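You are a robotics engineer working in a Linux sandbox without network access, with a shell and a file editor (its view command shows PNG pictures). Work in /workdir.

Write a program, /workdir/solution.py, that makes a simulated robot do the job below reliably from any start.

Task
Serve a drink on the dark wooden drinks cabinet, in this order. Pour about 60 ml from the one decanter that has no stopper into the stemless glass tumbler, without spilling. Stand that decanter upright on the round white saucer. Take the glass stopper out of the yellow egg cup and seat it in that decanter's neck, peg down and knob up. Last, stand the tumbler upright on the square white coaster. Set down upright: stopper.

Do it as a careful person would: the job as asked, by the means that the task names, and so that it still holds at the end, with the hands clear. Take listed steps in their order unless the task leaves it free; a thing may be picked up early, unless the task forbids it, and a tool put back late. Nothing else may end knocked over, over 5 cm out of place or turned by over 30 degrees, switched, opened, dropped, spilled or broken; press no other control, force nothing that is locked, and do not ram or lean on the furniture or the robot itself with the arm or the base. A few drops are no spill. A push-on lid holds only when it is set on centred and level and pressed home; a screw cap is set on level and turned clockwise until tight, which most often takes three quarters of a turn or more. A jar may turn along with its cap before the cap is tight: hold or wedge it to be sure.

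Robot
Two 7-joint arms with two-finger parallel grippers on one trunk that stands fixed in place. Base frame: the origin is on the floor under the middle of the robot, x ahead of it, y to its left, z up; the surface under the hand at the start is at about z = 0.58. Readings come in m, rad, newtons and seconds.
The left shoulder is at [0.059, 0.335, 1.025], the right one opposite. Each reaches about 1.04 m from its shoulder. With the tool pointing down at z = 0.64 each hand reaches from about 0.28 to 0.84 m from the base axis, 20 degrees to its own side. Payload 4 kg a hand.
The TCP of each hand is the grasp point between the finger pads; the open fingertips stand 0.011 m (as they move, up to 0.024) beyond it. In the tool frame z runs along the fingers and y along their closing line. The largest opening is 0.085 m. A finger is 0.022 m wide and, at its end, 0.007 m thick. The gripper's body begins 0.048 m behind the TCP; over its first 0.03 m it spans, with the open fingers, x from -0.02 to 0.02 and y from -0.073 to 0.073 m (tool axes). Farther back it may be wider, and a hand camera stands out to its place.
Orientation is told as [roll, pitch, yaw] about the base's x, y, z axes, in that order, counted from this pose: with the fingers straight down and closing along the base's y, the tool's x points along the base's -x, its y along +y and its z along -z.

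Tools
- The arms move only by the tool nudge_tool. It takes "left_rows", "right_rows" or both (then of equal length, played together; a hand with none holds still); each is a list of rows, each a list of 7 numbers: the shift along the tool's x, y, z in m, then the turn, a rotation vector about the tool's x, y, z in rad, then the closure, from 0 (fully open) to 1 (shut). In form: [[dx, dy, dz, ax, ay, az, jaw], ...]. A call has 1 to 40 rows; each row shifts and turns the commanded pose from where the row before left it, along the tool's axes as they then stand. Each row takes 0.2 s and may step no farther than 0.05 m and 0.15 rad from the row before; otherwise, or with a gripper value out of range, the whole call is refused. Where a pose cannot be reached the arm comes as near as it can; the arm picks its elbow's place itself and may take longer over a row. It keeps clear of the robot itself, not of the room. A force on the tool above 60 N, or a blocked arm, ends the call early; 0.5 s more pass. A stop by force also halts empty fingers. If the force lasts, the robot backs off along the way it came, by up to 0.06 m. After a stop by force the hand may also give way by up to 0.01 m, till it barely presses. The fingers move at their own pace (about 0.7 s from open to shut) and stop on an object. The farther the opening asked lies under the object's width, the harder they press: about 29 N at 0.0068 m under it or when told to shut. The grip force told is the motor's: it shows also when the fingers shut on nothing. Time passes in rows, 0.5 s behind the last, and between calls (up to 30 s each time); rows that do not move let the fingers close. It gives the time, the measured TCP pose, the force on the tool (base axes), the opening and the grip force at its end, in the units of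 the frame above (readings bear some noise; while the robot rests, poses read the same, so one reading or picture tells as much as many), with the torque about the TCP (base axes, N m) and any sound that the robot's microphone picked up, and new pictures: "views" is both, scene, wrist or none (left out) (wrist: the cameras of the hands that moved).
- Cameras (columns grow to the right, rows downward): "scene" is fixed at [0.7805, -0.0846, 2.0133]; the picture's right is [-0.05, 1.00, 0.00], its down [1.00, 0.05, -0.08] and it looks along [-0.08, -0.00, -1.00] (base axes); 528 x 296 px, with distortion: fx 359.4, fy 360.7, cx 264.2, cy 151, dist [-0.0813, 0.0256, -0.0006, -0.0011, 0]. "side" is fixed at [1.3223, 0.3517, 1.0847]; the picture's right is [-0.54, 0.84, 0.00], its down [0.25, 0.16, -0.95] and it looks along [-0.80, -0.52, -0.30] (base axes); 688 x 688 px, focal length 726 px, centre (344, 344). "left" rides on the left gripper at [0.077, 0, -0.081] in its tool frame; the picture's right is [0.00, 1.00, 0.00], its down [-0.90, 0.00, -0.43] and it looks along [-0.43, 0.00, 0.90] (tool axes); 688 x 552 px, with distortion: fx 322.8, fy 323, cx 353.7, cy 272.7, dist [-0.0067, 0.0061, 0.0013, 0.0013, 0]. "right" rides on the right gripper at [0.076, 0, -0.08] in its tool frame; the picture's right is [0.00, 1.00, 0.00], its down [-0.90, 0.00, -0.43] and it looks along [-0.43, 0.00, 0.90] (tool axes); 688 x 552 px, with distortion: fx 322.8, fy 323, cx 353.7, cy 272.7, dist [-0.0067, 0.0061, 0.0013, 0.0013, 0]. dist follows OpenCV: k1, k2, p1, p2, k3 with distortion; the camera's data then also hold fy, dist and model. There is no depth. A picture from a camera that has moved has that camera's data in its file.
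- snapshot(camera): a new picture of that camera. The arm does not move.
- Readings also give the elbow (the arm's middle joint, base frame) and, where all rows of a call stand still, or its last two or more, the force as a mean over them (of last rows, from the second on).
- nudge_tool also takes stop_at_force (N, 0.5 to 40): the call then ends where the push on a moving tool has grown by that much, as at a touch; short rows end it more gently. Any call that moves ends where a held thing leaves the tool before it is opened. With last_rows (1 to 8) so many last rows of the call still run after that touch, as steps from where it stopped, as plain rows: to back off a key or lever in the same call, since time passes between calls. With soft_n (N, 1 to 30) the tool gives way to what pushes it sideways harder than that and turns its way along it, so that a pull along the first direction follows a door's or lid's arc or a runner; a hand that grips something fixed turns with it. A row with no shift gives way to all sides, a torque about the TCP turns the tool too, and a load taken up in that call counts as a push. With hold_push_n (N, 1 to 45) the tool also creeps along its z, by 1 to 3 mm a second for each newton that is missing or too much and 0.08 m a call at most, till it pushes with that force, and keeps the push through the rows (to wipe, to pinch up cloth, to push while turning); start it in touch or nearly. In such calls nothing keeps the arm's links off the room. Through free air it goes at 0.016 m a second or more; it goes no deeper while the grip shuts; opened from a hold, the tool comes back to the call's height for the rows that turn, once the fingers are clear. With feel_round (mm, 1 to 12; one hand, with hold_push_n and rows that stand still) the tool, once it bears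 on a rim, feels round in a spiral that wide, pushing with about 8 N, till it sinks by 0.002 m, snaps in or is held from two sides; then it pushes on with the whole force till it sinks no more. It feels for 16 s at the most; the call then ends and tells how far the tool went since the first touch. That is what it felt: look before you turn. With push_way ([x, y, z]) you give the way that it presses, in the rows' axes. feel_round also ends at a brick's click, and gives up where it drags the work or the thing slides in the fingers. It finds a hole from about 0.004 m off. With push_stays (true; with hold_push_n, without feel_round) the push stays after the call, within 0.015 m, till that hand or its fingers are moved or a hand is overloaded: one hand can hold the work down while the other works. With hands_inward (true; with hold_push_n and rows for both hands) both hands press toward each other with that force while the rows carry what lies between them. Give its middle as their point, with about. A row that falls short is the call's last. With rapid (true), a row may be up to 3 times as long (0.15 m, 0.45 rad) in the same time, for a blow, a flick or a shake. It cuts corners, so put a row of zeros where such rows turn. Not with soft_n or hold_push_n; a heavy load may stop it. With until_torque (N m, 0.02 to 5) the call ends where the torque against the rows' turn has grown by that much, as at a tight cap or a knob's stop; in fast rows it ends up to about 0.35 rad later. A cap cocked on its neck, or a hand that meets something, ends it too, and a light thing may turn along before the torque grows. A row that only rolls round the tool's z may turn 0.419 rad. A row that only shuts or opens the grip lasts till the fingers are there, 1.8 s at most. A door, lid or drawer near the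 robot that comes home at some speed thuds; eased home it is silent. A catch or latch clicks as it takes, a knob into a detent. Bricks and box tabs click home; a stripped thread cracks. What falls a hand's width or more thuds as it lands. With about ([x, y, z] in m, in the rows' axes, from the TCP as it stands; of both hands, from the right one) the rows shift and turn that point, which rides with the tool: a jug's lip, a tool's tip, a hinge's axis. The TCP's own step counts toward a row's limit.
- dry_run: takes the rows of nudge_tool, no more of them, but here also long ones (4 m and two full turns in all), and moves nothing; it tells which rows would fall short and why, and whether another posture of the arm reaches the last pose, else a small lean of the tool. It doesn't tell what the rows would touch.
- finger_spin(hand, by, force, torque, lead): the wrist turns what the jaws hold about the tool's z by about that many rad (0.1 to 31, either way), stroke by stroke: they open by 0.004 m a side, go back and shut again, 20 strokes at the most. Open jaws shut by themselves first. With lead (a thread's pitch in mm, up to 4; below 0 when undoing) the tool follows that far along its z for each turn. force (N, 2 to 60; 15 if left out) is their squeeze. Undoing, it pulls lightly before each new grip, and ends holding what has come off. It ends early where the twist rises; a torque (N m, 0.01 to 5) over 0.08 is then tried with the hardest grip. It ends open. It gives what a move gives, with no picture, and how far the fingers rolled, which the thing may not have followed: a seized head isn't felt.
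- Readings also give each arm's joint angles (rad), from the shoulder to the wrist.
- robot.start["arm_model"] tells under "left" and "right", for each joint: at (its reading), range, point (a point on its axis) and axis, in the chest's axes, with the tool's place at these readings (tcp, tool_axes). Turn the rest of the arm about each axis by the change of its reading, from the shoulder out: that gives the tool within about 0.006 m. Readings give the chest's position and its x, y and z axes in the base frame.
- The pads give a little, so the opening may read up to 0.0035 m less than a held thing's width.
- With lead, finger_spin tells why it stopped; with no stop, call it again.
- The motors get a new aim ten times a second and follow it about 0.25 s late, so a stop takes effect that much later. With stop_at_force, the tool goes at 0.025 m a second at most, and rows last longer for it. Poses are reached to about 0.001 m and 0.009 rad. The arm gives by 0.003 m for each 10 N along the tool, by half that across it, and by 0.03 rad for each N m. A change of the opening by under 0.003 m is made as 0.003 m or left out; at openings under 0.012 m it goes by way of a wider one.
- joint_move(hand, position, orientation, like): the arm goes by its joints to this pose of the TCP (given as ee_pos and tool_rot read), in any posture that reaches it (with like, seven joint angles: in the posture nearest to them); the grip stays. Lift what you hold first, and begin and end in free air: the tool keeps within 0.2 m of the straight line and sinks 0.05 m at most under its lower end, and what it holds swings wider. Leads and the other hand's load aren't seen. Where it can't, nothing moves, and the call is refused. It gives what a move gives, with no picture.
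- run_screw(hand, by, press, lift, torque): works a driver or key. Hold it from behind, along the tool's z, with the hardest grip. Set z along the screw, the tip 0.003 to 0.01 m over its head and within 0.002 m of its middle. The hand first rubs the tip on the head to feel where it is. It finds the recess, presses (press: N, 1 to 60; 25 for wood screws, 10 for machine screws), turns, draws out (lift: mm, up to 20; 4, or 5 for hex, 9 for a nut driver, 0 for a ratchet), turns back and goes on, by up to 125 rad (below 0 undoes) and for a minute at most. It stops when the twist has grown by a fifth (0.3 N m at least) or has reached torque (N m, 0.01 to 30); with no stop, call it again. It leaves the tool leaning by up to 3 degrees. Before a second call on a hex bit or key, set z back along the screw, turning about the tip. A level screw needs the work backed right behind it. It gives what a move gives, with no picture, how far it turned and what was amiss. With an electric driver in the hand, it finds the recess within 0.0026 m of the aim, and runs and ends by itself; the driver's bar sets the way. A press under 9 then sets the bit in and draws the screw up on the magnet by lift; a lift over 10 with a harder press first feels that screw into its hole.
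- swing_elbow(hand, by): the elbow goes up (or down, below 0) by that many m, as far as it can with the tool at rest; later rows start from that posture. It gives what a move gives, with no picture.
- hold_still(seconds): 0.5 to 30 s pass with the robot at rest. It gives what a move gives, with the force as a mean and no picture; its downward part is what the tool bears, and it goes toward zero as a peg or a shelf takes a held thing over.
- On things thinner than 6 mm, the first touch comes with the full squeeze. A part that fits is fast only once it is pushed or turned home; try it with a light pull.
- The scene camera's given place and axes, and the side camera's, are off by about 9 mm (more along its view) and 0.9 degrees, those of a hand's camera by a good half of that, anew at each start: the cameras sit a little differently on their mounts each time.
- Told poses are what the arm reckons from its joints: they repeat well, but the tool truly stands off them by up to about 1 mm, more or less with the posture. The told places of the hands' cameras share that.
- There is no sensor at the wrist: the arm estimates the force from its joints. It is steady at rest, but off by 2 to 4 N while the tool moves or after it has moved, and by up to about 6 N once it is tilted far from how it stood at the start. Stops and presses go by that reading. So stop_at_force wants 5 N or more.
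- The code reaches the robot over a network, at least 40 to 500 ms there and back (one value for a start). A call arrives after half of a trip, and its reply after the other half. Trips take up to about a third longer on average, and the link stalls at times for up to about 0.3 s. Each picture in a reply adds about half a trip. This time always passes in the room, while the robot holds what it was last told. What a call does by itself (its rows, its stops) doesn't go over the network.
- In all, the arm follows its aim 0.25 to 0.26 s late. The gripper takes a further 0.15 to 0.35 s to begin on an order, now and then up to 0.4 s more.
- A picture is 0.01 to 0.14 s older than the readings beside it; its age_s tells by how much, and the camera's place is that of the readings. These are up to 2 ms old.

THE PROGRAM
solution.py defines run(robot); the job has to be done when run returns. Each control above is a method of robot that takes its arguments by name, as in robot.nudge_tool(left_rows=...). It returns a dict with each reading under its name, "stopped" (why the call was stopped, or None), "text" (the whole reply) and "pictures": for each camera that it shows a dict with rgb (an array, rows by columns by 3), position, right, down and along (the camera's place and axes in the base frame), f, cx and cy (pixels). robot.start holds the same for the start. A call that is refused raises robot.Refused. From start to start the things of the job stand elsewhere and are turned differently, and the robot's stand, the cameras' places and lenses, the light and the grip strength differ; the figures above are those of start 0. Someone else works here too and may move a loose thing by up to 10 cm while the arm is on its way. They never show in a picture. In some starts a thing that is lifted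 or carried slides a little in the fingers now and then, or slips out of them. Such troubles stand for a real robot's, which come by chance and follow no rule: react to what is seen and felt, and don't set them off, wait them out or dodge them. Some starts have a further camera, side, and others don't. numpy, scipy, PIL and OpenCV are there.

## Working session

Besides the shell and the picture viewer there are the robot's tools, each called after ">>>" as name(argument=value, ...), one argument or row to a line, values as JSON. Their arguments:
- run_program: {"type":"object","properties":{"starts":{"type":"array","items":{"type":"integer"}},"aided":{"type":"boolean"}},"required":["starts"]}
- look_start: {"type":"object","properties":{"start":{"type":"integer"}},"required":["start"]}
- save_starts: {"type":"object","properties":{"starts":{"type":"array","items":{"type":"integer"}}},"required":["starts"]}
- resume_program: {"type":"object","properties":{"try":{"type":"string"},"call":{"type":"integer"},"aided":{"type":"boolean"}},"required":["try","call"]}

Start 0 reads:
t: 0.0
left_ee_pos: [0.5139, 0.1754, 1.0215]
left_tool_rot: [-0.002, 0.0, 0.0]
left_ft_force: [0.0, 0.0, 0.0]
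left_wrist_torque: [0.0, 0.0, 0.0]
left_gripper_width: 0.0853
left_grip_force: 0.1
left_joint angles: [-0.119, 0.532, -0.749, 1.37, 0.36, 1.375, 2.515]
left_elbow: [0.2681, 0.3621, 1.389]
right_ee_pos: [0.569, -0.3251, 0.9577]
right_tool_rot: [-0.002, -0.001, 0.002]
right_ft_force: [0.0, 0.0, 0.0]
right_wrist_torque: [0.0, 0.0, 0.0]
right_gripper_width: 0.0853
right_grip_force: 0.0
right_joint angles: [-0.571, 0.836, -1.18, 1.388, 0.77, 1.415, 2.545]
right_elbow: [0.3138, -0.5039, 1.3111]
chest position: [-0.0001, -0.0001, 1.0248]
chest axes: [[1.0, 0.0004, 0.0], [-0.0004, 1.0, 0.0], [0.0, 0.0, 1.0]]
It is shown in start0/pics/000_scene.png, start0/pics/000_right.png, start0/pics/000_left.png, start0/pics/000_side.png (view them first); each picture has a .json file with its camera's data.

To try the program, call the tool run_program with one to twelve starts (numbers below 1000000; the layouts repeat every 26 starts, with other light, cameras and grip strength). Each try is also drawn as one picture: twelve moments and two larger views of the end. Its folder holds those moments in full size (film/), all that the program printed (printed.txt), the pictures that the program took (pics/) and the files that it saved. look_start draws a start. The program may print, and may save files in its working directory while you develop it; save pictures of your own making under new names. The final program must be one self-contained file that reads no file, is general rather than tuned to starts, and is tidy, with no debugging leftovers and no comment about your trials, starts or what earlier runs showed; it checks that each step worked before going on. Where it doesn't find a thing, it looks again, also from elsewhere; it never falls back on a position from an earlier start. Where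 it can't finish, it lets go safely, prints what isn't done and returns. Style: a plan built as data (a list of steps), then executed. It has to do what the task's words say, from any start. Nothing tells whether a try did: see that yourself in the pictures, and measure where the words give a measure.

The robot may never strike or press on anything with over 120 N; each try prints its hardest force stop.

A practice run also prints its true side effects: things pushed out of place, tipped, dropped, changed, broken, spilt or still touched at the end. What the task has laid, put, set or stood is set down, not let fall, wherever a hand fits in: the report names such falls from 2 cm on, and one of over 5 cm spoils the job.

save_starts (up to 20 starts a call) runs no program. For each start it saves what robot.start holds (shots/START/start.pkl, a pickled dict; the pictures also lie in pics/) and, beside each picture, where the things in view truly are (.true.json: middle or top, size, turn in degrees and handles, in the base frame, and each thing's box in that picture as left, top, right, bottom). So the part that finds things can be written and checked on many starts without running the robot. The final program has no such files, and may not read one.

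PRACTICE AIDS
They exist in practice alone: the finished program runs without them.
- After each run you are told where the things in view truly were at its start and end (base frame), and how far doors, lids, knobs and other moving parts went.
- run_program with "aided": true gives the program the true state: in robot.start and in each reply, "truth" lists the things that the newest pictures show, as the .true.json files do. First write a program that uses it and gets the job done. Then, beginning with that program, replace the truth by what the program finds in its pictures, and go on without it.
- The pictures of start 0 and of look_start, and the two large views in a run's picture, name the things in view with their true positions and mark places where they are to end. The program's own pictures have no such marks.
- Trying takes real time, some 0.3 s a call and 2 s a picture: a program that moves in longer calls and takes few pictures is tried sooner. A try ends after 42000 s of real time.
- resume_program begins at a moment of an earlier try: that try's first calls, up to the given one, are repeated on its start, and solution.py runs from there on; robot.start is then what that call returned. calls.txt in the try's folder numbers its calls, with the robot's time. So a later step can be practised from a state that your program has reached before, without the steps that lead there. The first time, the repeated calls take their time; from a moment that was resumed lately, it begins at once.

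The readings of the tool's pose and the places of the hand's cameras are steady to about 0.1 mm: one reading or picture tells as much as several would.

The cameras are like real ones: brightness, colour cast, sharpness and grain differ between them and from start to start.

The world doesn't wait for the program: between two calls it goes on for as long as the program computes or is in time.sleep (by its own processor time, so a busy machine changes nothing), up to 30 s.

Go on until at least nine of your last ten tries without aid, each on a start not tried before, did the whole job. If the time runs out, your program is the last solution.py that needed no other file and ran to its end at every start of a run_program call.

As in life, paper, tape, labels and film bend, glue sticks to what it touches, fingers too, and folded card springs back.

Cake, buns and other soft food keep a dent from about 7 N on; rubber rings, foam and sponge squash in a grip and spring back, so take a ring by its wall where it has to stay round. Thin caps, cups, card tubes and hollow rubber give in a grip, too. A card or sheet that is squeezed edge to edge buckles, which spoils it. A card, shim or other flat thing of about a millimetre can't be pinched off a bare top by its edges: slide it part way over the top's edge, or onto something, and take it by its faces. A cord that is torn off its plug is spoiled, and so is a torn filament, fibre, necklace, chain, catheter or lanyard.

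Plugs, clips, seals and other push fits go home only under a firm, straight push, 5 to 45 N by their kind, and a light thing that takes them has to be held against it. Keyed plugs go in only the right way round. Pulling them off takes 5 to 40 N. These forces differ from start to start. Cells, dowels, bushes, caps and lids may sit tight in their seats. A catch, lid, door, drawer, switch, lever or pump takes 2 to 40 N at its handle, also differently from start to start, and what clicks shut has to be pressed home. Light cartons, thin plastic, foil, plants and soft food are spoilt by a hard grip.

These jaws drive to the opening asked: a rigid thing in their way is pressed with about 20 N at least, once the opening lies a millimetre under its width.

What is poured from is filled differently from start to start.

```bash
cd /workdir; ls -laR . | head -50; cat start0/pics/*.json; nproc; python3 -c "import cv2, scipy, numpy; print(cv2.__version__, scipy.__version__, numpy.__version__)"; pip list 2>/dev/null
```

```text
.:
total 16
drwxr-xr-x  4 agent agent 4096 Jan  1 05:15 .
drwxr-xr-x 22 root  root  4096 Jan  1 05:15 ..
drwxr-xr-x  2 agent agent 4096 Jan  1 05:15 pics
drwxr-xr-x  3 agent agent 4096 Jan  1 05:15 start0

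./pics:
total 8
drwxr-xr-x 2 agent agent 4096 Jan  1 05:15 .
drwxr-xr-x 4 agent agent 4096 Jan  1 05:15 ..

./start0:
total 12
drwxr-xr-x 3 agent agent 4096 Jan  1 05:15 .
drwxr-xr-x 4 agent agent 4096 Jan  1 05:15 ..
drwxr-xr-x 2 agent agent 4096 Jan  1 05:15 pics

./start0/pics:
total 1876
drwxr-xr-x 2 agent agent   4096 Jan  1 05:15 .
drwxr-xr-x 3 agent agent   4096 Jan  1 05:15 ..
-rw-r--r-- 1 agent agent    275 Jan  1  1970 000_left.json
-rw-r--r-- 1 agent agent 523098 Jan  1  1970 000_left.png
-rw-r--r-- 1 agent agent    272 Jan  1  1970 000_right.json
-rw-r--r-- 1 agent agent 423383 Jan  1  1970 000_right.png
-rw-r--r-- 1 agent agent    278 Jan  1  1970 000_scene.json
-rw-r--r-- 1 agent agent 245049 Jan  1  1970 000_scene.png
-rw-r--r-- 1 agent agent    195 Jan  1  1970 000_side.json
-rw-r--r-- 1 agent agent 696941 Jan  1  1970 000_side.png
{"position": [0.4376, 0.1761, 1.1026], "right": [0.0016, 1.0, -0.0014], "down": [0.9028, -0.0008, 0.4302], "along": [0.4302, -0.0019, -0.9028], "f": 322.8, "cx": 353.7, "cy": 272.7, "fy": 323.0, "dist": [-0.0067, 0.0061, 0.0013, 0.0013, 0], "model": "radial", "age_s": 0.022}{"position": [0.493, -0.3255, 1.0389], "right": [-0.0012, 1.0, -0.0021], "down": [0.903, 0.002, 0.4298], "along": [0.4298, -0.0014, -0.903], "f": 322.8, "cx": 353.7, "cy": 272.7, "fy": 323.0, "dist": [-0.0067, 0.0061, 0.0013, 0.0013, 0], "model": "radial", "age_s": 0.029}{"position": [0.7805, -0.0846, 2.0133], "right": [-0.0489, 0.9988, 0.0], "down": [0.9955, 0.0487, -0.0815], "along": [-0.0814, -0.004, -0.9967], "f": 359.4, "cx": 264.2, "cy": 151.0, "fy": 360.7, "dist": [-0.0813, 0.0256, -0.0006, -0.0011, 0], "model": "radial", "age_s": 0.043}{"position": [1.3223, 0.3517, 1.0847], "right": [-0.5436, 0.8394, 0.0], "down": [0.2541, 0.1646, -0.9531], "along":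 [-0.8, -0.5181, -0.3028], "f": 725.7, "cx": 344.0, "cy": 344.0, "age_s": 0.054}2
4.12.0 1.16.1 2.3.5
```

View /workdir/start0/pics/000_scene.png

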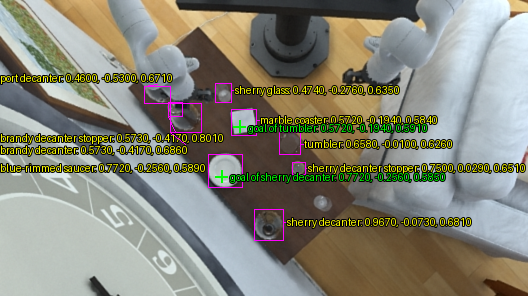

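View /workdir/start0/pics/000_right.png

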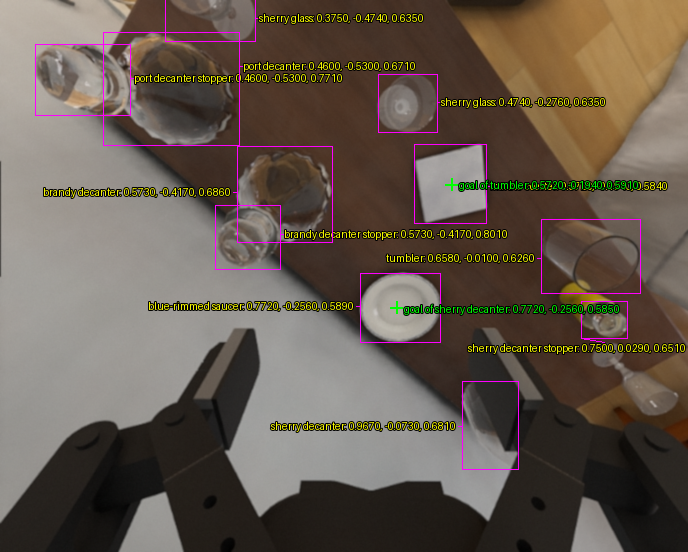

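View /workdir/start0/pics/000_left.png

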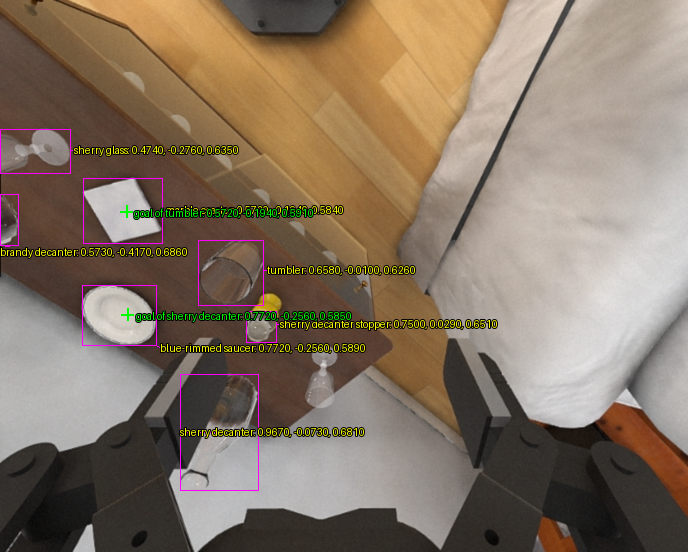

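View /workdir/start0/pics/000_side.png

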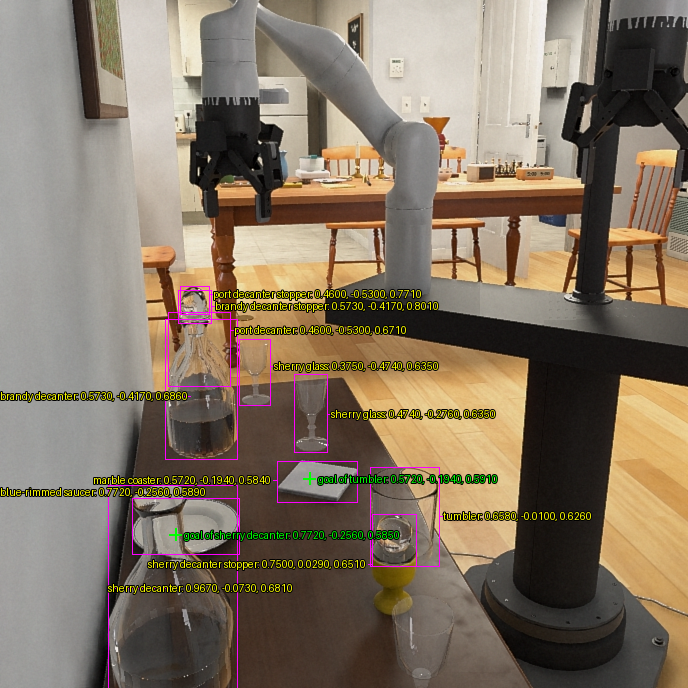

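>>> save_starts(
  starts=[0,1,2,3,4,5,6,7,8,9,10,11,12,13,14,15,16,17,18,19],
)

```text
shots/0: start.pkl, pics/000_scene.true.json, pics/000_right.true.json, pics/000_left.true.json, pics/000_side.true.json
shots/1: start.pkl, pics/000_scene.true.json, pics/000_right.true.json, pics/000_left.true.json, pics/000_side.true.json
shots/2: start.pkl, pics/000_scene.true.json, pics/000_right.true.json, pics/000_left.true.json, pics/000_side.true.json
shots/3: start.pkl, pics/000_scene.true.json, pics/000_right.true.json, pics/000_left.true.json, pics/000_side.true.json
shots/4: start.pkl, pics/000_scene.true.json, pics/000_right.true.json, pics/000_left.true.json, pics/000_side.true.json
shots/5: start.pkl, pics/000_scene.true.json, pics/000_right.true.json, pics/000_left.true.json, pics/000_side.true.json
shots/6: start.pkl, pics/000_scene.true.json, pics/000_right.true.json, pics/000_left.true.json, pics/000_side.true.json
shots/7: start.pkl, pics/000_scene.true.json, pics/000_right.true.json, pics/000_left.true.json, pics/000_side.true.json
shots/8: start.pkl, pics/000_scene.true.json, pics/000_right.true.json, pics/000_left.true.json, pics/000_side.true.json
shots/9: start.pkl, pics/000_scene.true.json, pics/000_right.true.json, pics/000_left.true.json, pics/000_side.true.json
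shots/10: start.pkl, pics/000_scene.true.json, pics/000_right.true.json, pics/000_left.true.json, pics/000_side.true.json
shots/11: start.pkl, pics/000_scene.true.json, pics/000_right.true.json, pics/000_left.true.json, pics/000_side.true.json
shots/12: start.pkl, pics/000_scene.true.json, pics/000_right.true.json, pics/000_left.true.json, pics/000_side.true.json
shots/13: start.pkl, pics/000_scene.true.json, pics/000_right.true.json, pics/000_left.true.json, pics/000_side.true.json
shots/14: start.pkl, pics/000_scene.true.json, pics/000_right.true.json, pics/000_left.true.json, pics/000_side.true.json
shots/15: start.pkl, pics/000_scene.true.json, pics/000_right.true.json, pics/000_left.true.json, pics/000_side.true.json
shots/16: start.pkl, pics/000_scene.true.json, pics/000_right.true.json, pics/000_left.true.json, pics/000_side.true.json
shots/17: start.pkl, pics/000_scene.true.json, pics/000_right.true.json, pics/000_left.true.json, pics/000_side.true.json
shots/18: start.pkl, pics/000_scene.true.json, pics/000_right.true.json, pics/000_left.true.json, pics/000_side.true.json
shots/19: start.pkl, pics/000_scene.true.json, pics/000_right.true.json, pics/000_left.true.json, pics/000_side.true.json
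```

>>> save_starts(
  starts=[20,21,22,23,24,25],
)

```text
shots/20: start.pkl, pics/000_scene.true.json, pics/000_right.true.json, pics/000_left.true.json, pics/000_side.true.json
shots/21: start.pkl, pics/000_scene.true.json, pics/000_right.true.json, pics/000_left.true.json, pics/000_side.true.json
shots/22: start.pkl, pics/000_scene.true.json, pics/000_right.true.json, pics/000_left.true.json, pics/000_side.true.json
shots/23: start.pkl, pics/000_scene.true.json, pics/000_right.true.json, pics/000_left.true.json, pics/000_side.true.json
shots/24: start.pkl, pics/000_scene.true.json, pics/000_right.true.json, pics/000_left.true.json, pics/000_side.true.json
shots/25: start.pkl, pics/000_scene.true.json, pics/000_right.true.json, pics/000_left.true.json, pics/000_side.true.json
```

```bash
cd /workdir; ls shots/0 shots/0/pics; cat shots/0/pics/000_right.true.json; echo; python3 -c "
import pickle, numpy as np
s=pickle.load(open('shots/0/start.pkl','rb'))
for k,v in s.items():
    if k=='pictures':
        for c,p in v.items(): print(c,{a:(b.shape if hasattr(b,'shape') else b) for a,b in p.items()})
    else: print(k,repr(v))
"; which gcc g++ cc clang; python3 --version; python3 -c "import torch" ; python3 -c "import numba"; python3 -c "import sklearn"; python3 -c "import matplotlib"; python3 -c "import mujoco"; free -g
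```

```text
shots/0:
pics
start.pkl

shots/0/pics:
000_left.json
000_left.png
000_left.true.json
000_right.json
000_right.png
000_right.true.json
000_scene.json
000_scene.png
000_scene.true.json
000_side.json
000_side.png
000_side.true.json
{"time_s": 0.0, "things": [{"name": "sherry decanter", "centre": [0.967, -0.073, 0.681], "size": [0.104, 0.101, 0.201], "yaw": -141.0, "tilt": 0, "foot_top_z": [0.58, 0.781], "box": [462, 381, 518, 469]}, {"name": "tumbler", "centre": [0.658, -0.01, 0.626], "size": [0.08, 0.078, 0.092], "yaw": -29.0, "tilt": 0, "foot_top_z": [0.58, 0.672], "box": [541, 219, 640, 293]}, {"name": "saucer", "top": [0.772, -0.256, 0.585], "size": [0.064, 0.064], "yaw": 59.0}, {"name": "sherry decanter stopper", "centre": [0.75, 0.029, 0.651], "size": [0.048, 0.048, 0.069], "yaw": -45.0, "tilt": 0, "foot_top_z": [0.617, 0.686], "box": [581, 301, 627, 338]}, {"name": "marble coaster", "centre": [0.572, -0.194, 0.584], "size": [0.09, 0.09, 0.008], "yaw": 104.0, "tilt": 0, "foot_top_z": [0.58, 0.588], "box": [414, 144, 486, 223]}, {"name": "brandy decanter stopper", "centre": [0.573, -0.417, 0.801], "size": [0.048, 0.048, 0.069], "yaw": -45.0, "tilt": 0, "foot_top_z": [0.766, 0.835], "box": [215, 205, 280, 269]}, {"name": "port decanter stopper", "centre": [0.46, -0.53, 0.771], "size": [0.048, 0.048, 0.069], "yaw": -45.0, "tilt": 0, "foot_top_z": [0.736, 0.805], "box": [35, 44, 130, 115]}, {"name": "brandy decanter", "centre": [0.573, -0.417, 0.686], "size": [0.104, 0.101, 0.211], "yaw": -45.0, "tilt": 0, "foot_top_z": [0.58, 0.791], "box": [237, 146, 332, 242]}, {"name": "sherry glass", "centre": [0.474, -0.276, 0.635], "size": [0.052, 0.051, 0.11], "yaw": -45.0, "tilt": 0, "foot_top_z": [0.58, 0.69], "box": [378, 74, 437, 132]}, {"name": "port decanter", "centre":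 [0.46, -0.53, 0.671], "size": [0.104, 0.101, 0.181], "yaw": -45.0, "tilt": 0, "foot_top_z": [0.58, 0.761], "box": [103, 32, 239, 145]}, {"name": "sherry glass", "centre": [0.375, -0.474, 0.635], "size": [0.052, 0.051, 0.11], "yaw": -45.0, "tilt": 0, "foot_top_z": [0.58, 0.69], "box": [165, -9, 255, 41]}, {"name": "blue-rimmed saucer", "centre": [0.772, -0.256, 0.589], "size": [0.132, 0.132, 0.017], "yaw": 59.0, "tilt": 0, "foot_top_z": [0.58, 0.597], "box": [360, 273, 440, 342]}]}
stopped None
text 't: 0.0\nleft_ee_pos: [0.5139, 0.1754, 1.0215]\nleft_tool_rot: [-0.002, 0.0, 0.0]\nleft_ft_force: [0.0, 0.0, 0.0]\nleft_wrist_torque: [0.0, 0.0, 0.0]\nleft_gripper_width: 0.0853\nleft_grip_force: 0.1\nleft_joint angles: [-0.119, 0.532, -0.749, 1.37, 0.36, 1.375, 2.515]\nleft_elbow: [0.2681, 0.3621, 1.389]\nright_ee_pos: [0.569, -0.3251, 0.9577]\nright_tool_rot: [-0.002, -0.001, 0.002]\nright_ft_force: [0.0, 0.0, 0.0]\nright_wrist_torque: [0.0, 0.0, 0.0]\nright_gripper_width: 0.0853\nright_grip_force: 0.0\nright_joint angles: [-0.571, 0.836, -1.18, 1.388, 0.77, 1.415, 2.545]\nright_elbow: [0.3138, -0.5039, 1.3111]\nchest position: [-0.0001, -0.0001, 1.0248]\nchest axes: [[1.0, 0.0004, 0.0], [-0.0004, 1.0, 0.0], [0.0, 0.0, 1.0]]'
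t 0.0
left_ee_pos [0.5139, 0.1754, 1.0215]
left_tool_rot [-0.002, 0.0, 0.0]
left_ft_force [0.0, 0.0, 0.0]
left_wrist_torque [0.0, 0.0, 0.0]
left_gripper_width 0.0853
left_grip_force 0.1
left_joint angles [-0.119, 0.532, -0.749, 1.37, 0.36, 1.375, 2.515]
left_elbow [0.2681, 0.3621, 1.389]
right_ee_pos [0.569, -0.3251, 0.9577]
right_tool_rot [-0.002, -0.001, 0.002]
right_ft_force [0.0, 0.0, 0.0]
right_wrist_torque [0.0, 0.0, 0.0]
right_gripper_width 0.0853
right_grip_force 0.0
right_joint angles [-0.571, 0.836, -1.18, 1.388, 0.77, 1.415, 2.545]
right_elbow [0.3138, -0.5039, 1.3111]
chest position [-0.0001, -0.0001, 1.0248]
chest axes [[1.0, 0.0004, 0.0], [-0.0004, 1.0, 0.0], [0.0, 0.0, 1.0]]
scene {'position': (3,), 'right': (3,), 'down': (3,), 'along': (3,), 'f': 359.4, 'cx': 264.2, 'cy': 151.0, 'fy': 360.7, 'dist': (5,), 'model': 'radial', 'age_s': 0.043, 'rgb': (296, 528, 3)}
right {'position': (3,), 'right': (3,), 'down': (3,), 'along': (3,), 'f': 322.8, 'cx': 353.7, 'cy': 272.7, 'fy': 323.0, 'dist': (5,), 'model': 'radial', 'age_s': 0.029, 'rgb': (552, 688, 3)}
left {'position': (3,), 'right': (3,), 'down': (3,), 'along': (3,), 'f': 322.8, 'cx': 353.7, 'cy': 272.7, 'fy': 323.0, 'dist': (5,), 'model': 'radial', 'age_s': 0.022, 'rgb': (552, 688, 3)}
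side {'position': (3,), 'right': (3,), 'down': (3,), 'along': (3,), 'f': 725.7, 'cx': 344.0, 'cy': 344.0, 'age_s': 0.054, 'rgb': (688, 688, 3)}
arm_model {'left': {'at': [-0.11903, 0.5332, -0.74822, 1.36991, 0.35954, 1.37532, 2.51484], 'range': [[-3.05433, 3.05433], [-2.19911, 2.19911], [-3.05433, 3.05433], [0.03491, 2.53073], [-3.05433, 3.05433], [-2.04204, 2.04204], [-3.05433, 3.05433]], 'point': [[0.06, 0.33, -0.1284], [0.0594, 0.3353, 0.0], [0.1648, 0.3544, 0.1812], [0.2678, 0.362, 0.3646], [0.4301, 0.2368, 0.3265], [0.5141, 0.1756, 0.3061], [0.5141, 0.1753, 0.1386]], 'axis': [[0.0, 0.0, -1.0], [-0.1188, 0.9929, 0.0], [0.5046, 0.0604, 0.8612], [0.4946, 0.7974, -0.3457], [0.7941, -0.5763, -0.1932], [0.5873, 0.8094, -0.0006], [0.0006, -0.0011, -1.0]], 'slides': [False, False, False, False, False, False, False], 'tcp': [0.5142, 0.1751, -0.0034], 'tool_axes': [[-1.0, 0.001, -0.0006], [0.001, 1.0, -0.0011], [0.0006, -0.0011, -1.0]]}, 'right': {'at': [-0.57107, 0.83584, -1.18054, 1.38701, 0.76917, 1.41581, 2.54486], 'range': [[-3.05433, 3.05433], [-2.19911, 2.19911], [-3.05433, 3.05433], [0.03491, 2.53073], [-3.05433, 3.05433], [-2.04204, 2.04204], [-3.05433, 3.05433]], 'point': [[0.06, -0.33, -0.1284], [0.0571, -0.3345, 0.0], [0.185, -0.4242, 0.1411], [0.3143, -0.5044, 0.2865], [0.4824, -0.3843, 0.2586], [0.5688, -0.3253, 0.2421], [0.5688, -0.3254, 0.0747]], 'axis': [[0.0, 0.0, 1.0], [0.5405, 0.8414, 0.0], [-0.6242, 0.401, -0.6705], [-0.3161, 0.6552, 0.6861], [-0.8164, -0.5562, 0.155], [-0.5632, 0.8263, -0.0014], [-0.0003, 0.0015, 1.0]], 'slides': [False, False, False, False, False, False, False], 'tcp': [0.5688, -0.3256, -0.0674], 'tool_axes': [[-1.0, -0.0016, -0.0003], [-0.0016, 1.0, -0.0015], [0.0003, -0.0015, -1.0]]}}
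Python 3.13.15
               total        used        free      shared  buff/cache   available
Mem:               3           0           3           0           0           3
Swap:              0           0           0which: no gcc in (/usr/local/sbin:/usr/local/bin:/usr/sbin:/usr/bin:/sbin:/bin)
which: no g++ in (/usr/local/sbin:/usr/local/bin:/usr/sbin:/usr/bin:/sbin:/bin)
which: no cc in (/usr/local/sbin:/usr/local/bin:/usr/sbin:/usr/bin:/sbin:/bin)
which: no clang in (/usr/local/sbin:/usr/local/bin:/usr/sbin:/usr/bin:/sbin:/bin)
Traceback (most recent call last):
  File "<string>", line 1, in <module>
    import torch
ModuleNotFoundError: No module named 'torch'
Traceback (most recent call last):
  File "<string>", line 1, in <module>
    import numba
ModuleNotFoundError: No module named 'numba'
Traceback (most recent call last):
  File "<string>", line 1, in <module>
    import sklearn
ModuleNotFoundError: No module named 'sklearn'
Traceback (most recent call last):
  File "<string>", line 1, in <module>
    import matplotlib
ModuleNotFoundError: No module named 'matplotlib'
```

```bash
cd /workdir; cat > /tmp/a.py <<'E'
import pickle, json, glob, numpy as np
for i in range(26):
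    s=pickle.load(open(f'shots/{i}/start.pkl','rb'))
    T={}
    for f in glob.glob(f'shots/{i}/pics/*.true.json'):
        for t in json.load(open(f))['things']:
            T[(t['name'],tuple(t.get('centre',t.get('top'))))]=t
    print(i, list(s['pictures']), s['left_ee_pos'],s['right_ee_pos'],s['chest position'], s['pictures']['scene']['position'], s['pictures']['side']['position'] if 'side' in s['pictures'] else None)
    if i<6:
      for k,t in sorted(T.items()):
        print('    ',k[0],k[1],t['size'],t['yaw'],t.get('foot_top_z'))
E
python3 /tmp/a.py
cat > /tmp/m.py <<'E'
import pickle, numpy as np, cv2
ims=[]
for i in range(26):
    s=pickle.load(open(f'shots/{i}/start.pkl','rb'))
    im=s['pictures']['scene']['rgb'][:,:,::-1].copy()
    cv2.putText(im,str(i),(5,20),0,0.7,(0,0,255),2)
    ims.append(im)
print(set(i.shape for i in ims))
ims.append(np.zeros_like(ims[0]))
for k in range(3):
    cv2.imwrite(f'/tmp/m{k}.png',np.vstack([np.hstack(ims[k*9+r*3:k*9+r*3+3]) for r in range(3)]))
E
python3 /tmp/m.py
```

```text
0 ['scene', 'right', 'left', 'side'] [0.5139, 0.1754, 1.0215] [0.569, -0.3251, 0.9577] [-0.0001, -0.0001, 1.0248] [ 0.7805 -0.0846  2.0133] [1.3223 0.3517 1.0847]
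     blue-rimmed saucer (0.772, -0.256, 0.589) [0.132, 0.132, 0.017] 59.0 [0.58, 0.597]
     brandy decanter (0.573, -0.417, 0.686) [0.104, 0.101, 0.211] -45.0 [0.58, 0.791]
     brandy decanter stopper (0.573, -0.417, 0.801) [0.048, 0.048, 0.069] -45.0 [0.766, 0.835]
     marble coaster (0.572, -0.194, 0.584) [0.09, 0.09, 0.008] 104.0 [0.58, 0.588]
     port decanter (0.46, -0.53, 0.671) [0.104, 0.101, 0.181] -45.0 [0.58, 0.761]
     port decanter stopper (0.46, -0.53, 0.771) [0.048, 0.048, 0.069] -45.0 [0.736, 0.805]
     saucer (0.772, -0.256, 0.585) [0.064, 0.064] 59.0 None
     sherry decanter (0.967, -0.073, 0.681) [0.104, 0.101, 0.201] -141.0 [0.58, 0.781]
     sherry decanter stopper (0.75, 0.029, 0.651) [0.048, 0.048, 0.069] -45.0 [0.617, 0.686]
     sherry glass (0.375, -0.474, 0.635) [0.052, 0.051, 0.11] -45.0 [0.58, 0.69]
     sherry glass (0.474, -0.276, 0.635) [0.052, 0.051, 0.11] -45.0 [0.58, 0.69]
     tumbler (0.658, -0.01, 0.626) [0.08, 0.078, 0.092] -29.0 [0.58, 0.672]
1 ['scene', 'right', 'left', 'side'] [0.5339, 0.1026, 0.9744] [0.4739, -0.265, 1.0617] [0.0, 0.0001, 1.0248] [0.8629 0.0842 1.6142] [ 0.0491 -0.6836  1.1405]
     brandy decanter (0.573, -0.417, 0.686) [0.104, 0.101, 0.211] -45.0 [0.58, 0.791]
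     brandy decanter stopper (0.573, -0.417, 0.801) [0.048, 0.048, 0.069] -45.0 [0.766, 0.835]
     egg cup (0.747, 0.028, 0.611) [0.05, 0.05, 0.062] -46.0 [0.58, 0.642]
     marble coaster (0.484, -0.315, 0.584) [0.09, 0.09, 0.008] 31.0 [0.58, 0.588]
     port decanter stopper (0.46, -0.53, 0.771) [0.048, 0.048, 0.069] -45.0 [0.736, 0.805]
     saucer (0.68, -0.252, 0.585) [0.064, 0.064] 12.0 None
     sherry decanter (0.89, 0.044, 0.681) [0.104, 0.101, 0.201] -53.0 [0.58, 0.781]
     sherry decanter stopper (0.749, 0.032, 0.651) [0.048, 0.048, 0.069] -46.0 [0.617, 0.686]
     sherry glass (0.408, -0.21, 0.635) [0.052, 0.051, 0.11] -45.0 [0.58, 0.69]
     sherry glass (0.811, 0.193, 0.635) [0.052, 0.051, 0.11] -45.0 [0.58, 0.69]
     tumbler (0.615, -0.08, 0.626) [0.08, 0.078, 0.092] 36.0 [0.58, 0.672]
2 ['scene', 'right', 'left', 'side'] [0.468, 0.524, 1.0495] [0.3749, 0.0409, 1.0364] [-0.0002, -0.0001, 1.0248] [0.6948 0.7329 1.6475] [0.191  1.1587 1.0913]
     brandy decanter stopper (0.75, 0.06, 0.801) [0.048, 0.048, 0.069] 0.0 [0.766, 0.835]
     marble coaster (0.512, 0.197, 0.584) [0.09, 0.09, 0.008] 130.0 [0.58, 0.588]
     saucer (0.787, 0.256, 0.585) [0.064, 0.064] -99.0 None
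     sherry decanter (0.754, 0.697, 0.681) [0.104, 0.101, 0.201] 90.0 [0.58, 0.781]
     sherry decanter stopper (0.56, 0.5, 0.651) [0.048, 0.048, 0.069] 0.0 [0.617, 0.686]
     sherry glass (0.578, 0.09, 0.635) [0.052, 0.051, 0.11] 0.0 [0.58, 0.69]
     sherry glass (0.578, 0.66, 0.635) [0.052, 0.051, 0.11] 0.0 [0.58, 0.69]
     tumbler (0.788, 0.463, 0.626) [0.08, 0.078, 0.092] 139.0 [0.58, 0.672]
3 ['scene', 'right', 'left', 'side'] [0.5006, 0.2123, 1.0152] [0.5077, -0.1944, 0.9639] [0.0001, -0.0, 1.0249] [0.8415 0.15   1.6373] [1.2754 0.4563 1.1345]
     blue-rimmed saucer (0.702, -0.273, 0.589) [0.132, 0.132, 0.017] 129.0 [0.58, 0.597]
     brandy decanter (0.573, -0.346, 0.686) [0.104, 0.101, 0.211] -45.0 [0.58, 0.791]
     brandy decanter stopper (0.573, -0.346, 0.801) [0.048, 0.048, 0.069] -45.0 [0.766, 0.835]
     marble coaster (0.651, 0.039, 0.584) [0.09, 0.09, 0.008] 22.0 [0.58, 0.588]
     port decanter (0.46, -0.459, 0.671) [0.104, 0.101, 0.181] -45.0 [0.58, 0.761]
     port decanter stopper (0.46, -0.459, 0.771) [0.048, 0.048, 0.069] -45.0 [0.736, 0.805]
     saucer (0.702, -0.273, 0.585) [0.064, 0.064] 129.0 None
     sherry decanter (0.943, 0.031, 0.681) [0.104, 0.101, 0.201] 141.0 [0.58, 0.781]
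     sherry decanter stopper (0.749, 0.099, 0.651) [0.048, 0.048, 0.069] -45.0 [0.617, 0.686]
     sherry glass (0.38, -0.408, 0.635) [0.052, 0.051, 0.11] -45.0 [0.58, 0.69]
     sherry glass (0.479, -0.21, 0.635) [0.052, 0.051, 0.11] -45.0 [0.58, 0.69]
     tumbler (0.507, -0.075, 0.626) [0.08, 0.078, 0.092] 105.0 [0.58, 0.672]
4 ['scene', 'right', 'left', 'side'] [0.4344, 0.5077, 1.0559] [0.373, 0.0543, 1.0084] [0.0001, 0.0, 1.025] [0.6314 0.5299 2.0232] [0.11   1.0006 1.161 ]
     brandy decanter stopper (0.75, 0.11, 0.801) [0.048, 0.048, 0.069] 0.0 [0.766, 0.835]
     marble coaster (0.526, 0.17, 0.584) [0.09, 0.09, 0.008] -3.0 [0.58, 0.588]
     saucer (0.78, 0.376, 0.585) [0.064, 0.064] -50.0 None
     sherry decanter (0.767, 0.628, 0.681) [0.104, 0.101, 0.201] -13.0 [0.58, 0.781]
     sherry decanter stopper (0.558, 0.553, 0.651) [0.048, 0.048, 0.069] -2.0 [0.617, 0.686]
     sherry glass (0.53, 0.068, 0.635) [0.052, 0.051, 0.11] 0.0 [0.58, 0.69]
     sherry glass (0.53, 0.638, 0.635) [0.052, 0.051, 0.11] 0.0 [0.58, 0.69]
     tumbler (0.55, 0.329, 0.626) [0.08, 0.078, 0.092] 129.0 [0.58, 0.672]
5 ['scene', 'right', 'left', 'side'] [0.4954, 0.2233, 1.0259] [0.5672, -0.2669, 0.9651] [-0.0, 0.0001, 1.0247] [0.8346 0.0457 1.6164] [0.8655 0.7314 1.0659]
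     blue-rimmed saucer (0.732, -0.179, 0.589) [0.132, 0.132, 0.017] -152.0 [0.58, 0.597]
     brandy decanter (0.573, -0.417, 0.686) [0.104, 0.101, 0.211] -45.0 [0.58, 0.791]
     brandy decanter stopper (0.573, -0.417, 0.801) [0.048, 0.048, 0.069] -45.0 [0.766, 0.835]
     marble coaster (0.511, -0.131, 0.584) [0.09, 0.09, 0.008] -41.0 [0.58, 0.588]
     port decanter (0.46, -0.53, 0.671) [0.104, 0.101, 0.181] -45.0 [0.58, 0.761]
     port decanter stopper (0.46, -0.53, 0.771) [0.048, 0.048, 0.069] -45.0 [0.736, 0.805]
     saucer (0.732, -0.179, 0.585) [0.064, 0.064] -152.0 None
     sherry decanter (0.883, 0.092, 0.681) [0.104, 0.101, 0.201] -138.0 [0.58, 0.781]
     sherry decanter stopper (0.75, 0.029, 0.651) [0.048, 0.048, 0.069] -45.0 [0.617, 0.686]
     sherry glass (0.313, -0.412, 0.635) [0.052, 0.051, 0.11] -45.0 [0.58, 0.69]
     sherry glass (0.412, -0.214, 0.635) [0.052, 0.051, 0.11] -45.0 [0.58, 0.69]
     tumbler (0.624, -0.044, 0.626) [0.08, 0.078, 0.092] 127.0 [0.58, 0.672]
6 ['scene', 'right', 'left', 'side'] [0.5153, 0.1732, 0.9905] [0.5034, -0.3736, 0.9627] [0.0001, 0.0001, 1.0249] [8.146e-01 6.000e-04 1.635e+00] [0.2983 0.5685 1.1527]
7 ['scene', 'right', 'left', 'side'] [0.496, 0.2228, 1.0571] [0.4825, -0.2506, 1.0557] [-0.0, -0.0002, 1.0248] [0.8812 0.0458 1.6769] [0.9427 0.7705 1.0681]
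8 ['scene', 'right', 'left', 'side'] [0.4675, 0.5737, 1.0457] [0.4899, -0.3449, 0.9867] [-0.0001, -0.0, 1.0248] [0.9072 0.0479 1.8215] [0.2208 0.9915 1.0542]
9 ['scene', 'right', 'left', 'side'] [0.5335, 0.106, 1.0092] [0.5212, -0.3492, 1.0249] [-0.0001, 0.0001, 1.0249] [0.9578 0.0522 1.589 ] [0.0882 0.8726 1.1872]
10 ['scene', 'right', 'left', 'side'] [0.5379, 0.0791, 1.0107] [0.5435, -0.4448, 1.0079] [-0.0001, -0.0, 1.0249] [ 0.7886 -0.108   1.6389] [1.0602 0.8726 1.2803]
11 ['scene', 'right', 'left', 'side'] [0.5086, 0.1916, 1.0333] [0.525, -0.3102, 0.9718] [0.0, -0.0001, 1.0249] [ 0.8442 -0.0063  1.9997] [0.9517 0.674  1.113 ]
12 ['scene', 'right', 'left', 'side'] [0.356, 0.5087, 1.0628] [0.3759, 0.0175, 1.0176] [0.0, -0.0001, 1.0248] [0.4668 0.2778 1.7441] [-0.1157  0.9879  1.0496]
13 ['scene', 'right', 'left', 'side'] [0.5223, 0.1509, 1.0061] [0.5577, -0.2866, 0.9819] [0.0001, 0.0002, 1.0246] [0.9668 0.0237 1.9347] [0.8886 0.6574 1.0114]
14 ['scene', 'right', 'left', 'side'] [0.4103, 0.6147, 0.982] [0.3732, 0.0519, 1.0554] [-0.0001, -0.0, 1.0247] [0.6629 0.6654 1.6666] [0.5868 1.1862 1.1348]
15 ['scene', 'right', 'left', 'side'] [0.5224, 0.1509, 1.0287] [0.489, -0.2369, 1.0208] [0.0001, 0.0001, 1.025] [ 0.886  -0.1366  1.6354] [0.8648 0.6984 1.0136]
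16 ['scene', 'right', 'left', 'side'] [0.4572, 0.0523, 0.9882] [0.5268, -0.3404, 0.9682] [0.0, -0.0001, 1.0246] [ 0.8628 -0.0861  1.6295] [0.7845 1.011  1.1397]
17 ['scene', 'right', 'left', 'side'] [0.4448, 0.1155, 1.0612] [0.5182, -0.3531, 0.9649] [0.0001, -0.0, 1.0249] [ 0.9019 -0.1157  1.605 ] [1.0129 0.5591 1.1602]
18 ['scene', 'right', 'left', 'side'] [0.524, 0.5693, 1.005] [0.3762, 0.0051, 1.0364] [0.0001, -0.0, 1.0248] [0.3659 0.1759 1.7199] [0.2567 1.2572 1.1266]
19 ['scene', 'right', 'left', 'side'] [0.5065, 0.1974, 1.0349] [0.5026, -0.2062, 1.0492] [0.0001, -0.0001, 1.0247] [0.8632 0.1954 1.6043] [1.0075 0.6844 1.0801]
20 ['scene', 'right', 'left', 'side'] [0.5254, 0.1386, 1.006] [0.5087, -0.3668, 0.9786] [0.0001, -0.0001, 1.0249] [ 0.8475 -0.0465  1.6758] [1.0231 0.5278 1.1775]
21 ['scene', 'right', 'left', 'side'] [0.521, 0.1545, 0.9991] [0.4952, -0.2247, 1.0285] [-0.0, 0.0002, 1.0248] [ 0.7246 -0.0044  2.0871] [1.3993 0.7623 1.2694]
22 ['scene', 'right', 'left', 'side'] [0.4444, 0.1189, 1.0456] [0.562, -0.2921, 0.9661] [0.0001, -0.0001, 1.0248] [0.8899 0.0694 2.0375] [1.0277 0.7628 1.0227]
23 ['scene', 'right', 'left', 'side'] [0.5143, 0.1758, 0.9764] [0.5695, -0.2608, 0.964] [0.0, -0.0, 1.0246] [0.9148 0.1907 1.5819] [0.9514 0.6867 1.1524]
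24 ['scene', 'right', 'left', 'side'] [0.5251, 0.1381, 0.974] [0.5543, -0.2931, 0.9706] [-0.0001, -0.0001, 1.0249] [0.8909 0.0149 1.6249] [0.1631 0.9391 1.3139]
25 ['scene', 'right', 'left', 'side'] [0.5007, 0.5621, 0.9759] [0.3719, 0.0576, 1.0605] [0.0001, -0.0, 1.0246] [0.7142 0.7485 1.9933] [ 0.4247 -0.5313  1.1719]
{(296, 528, 3)}
```

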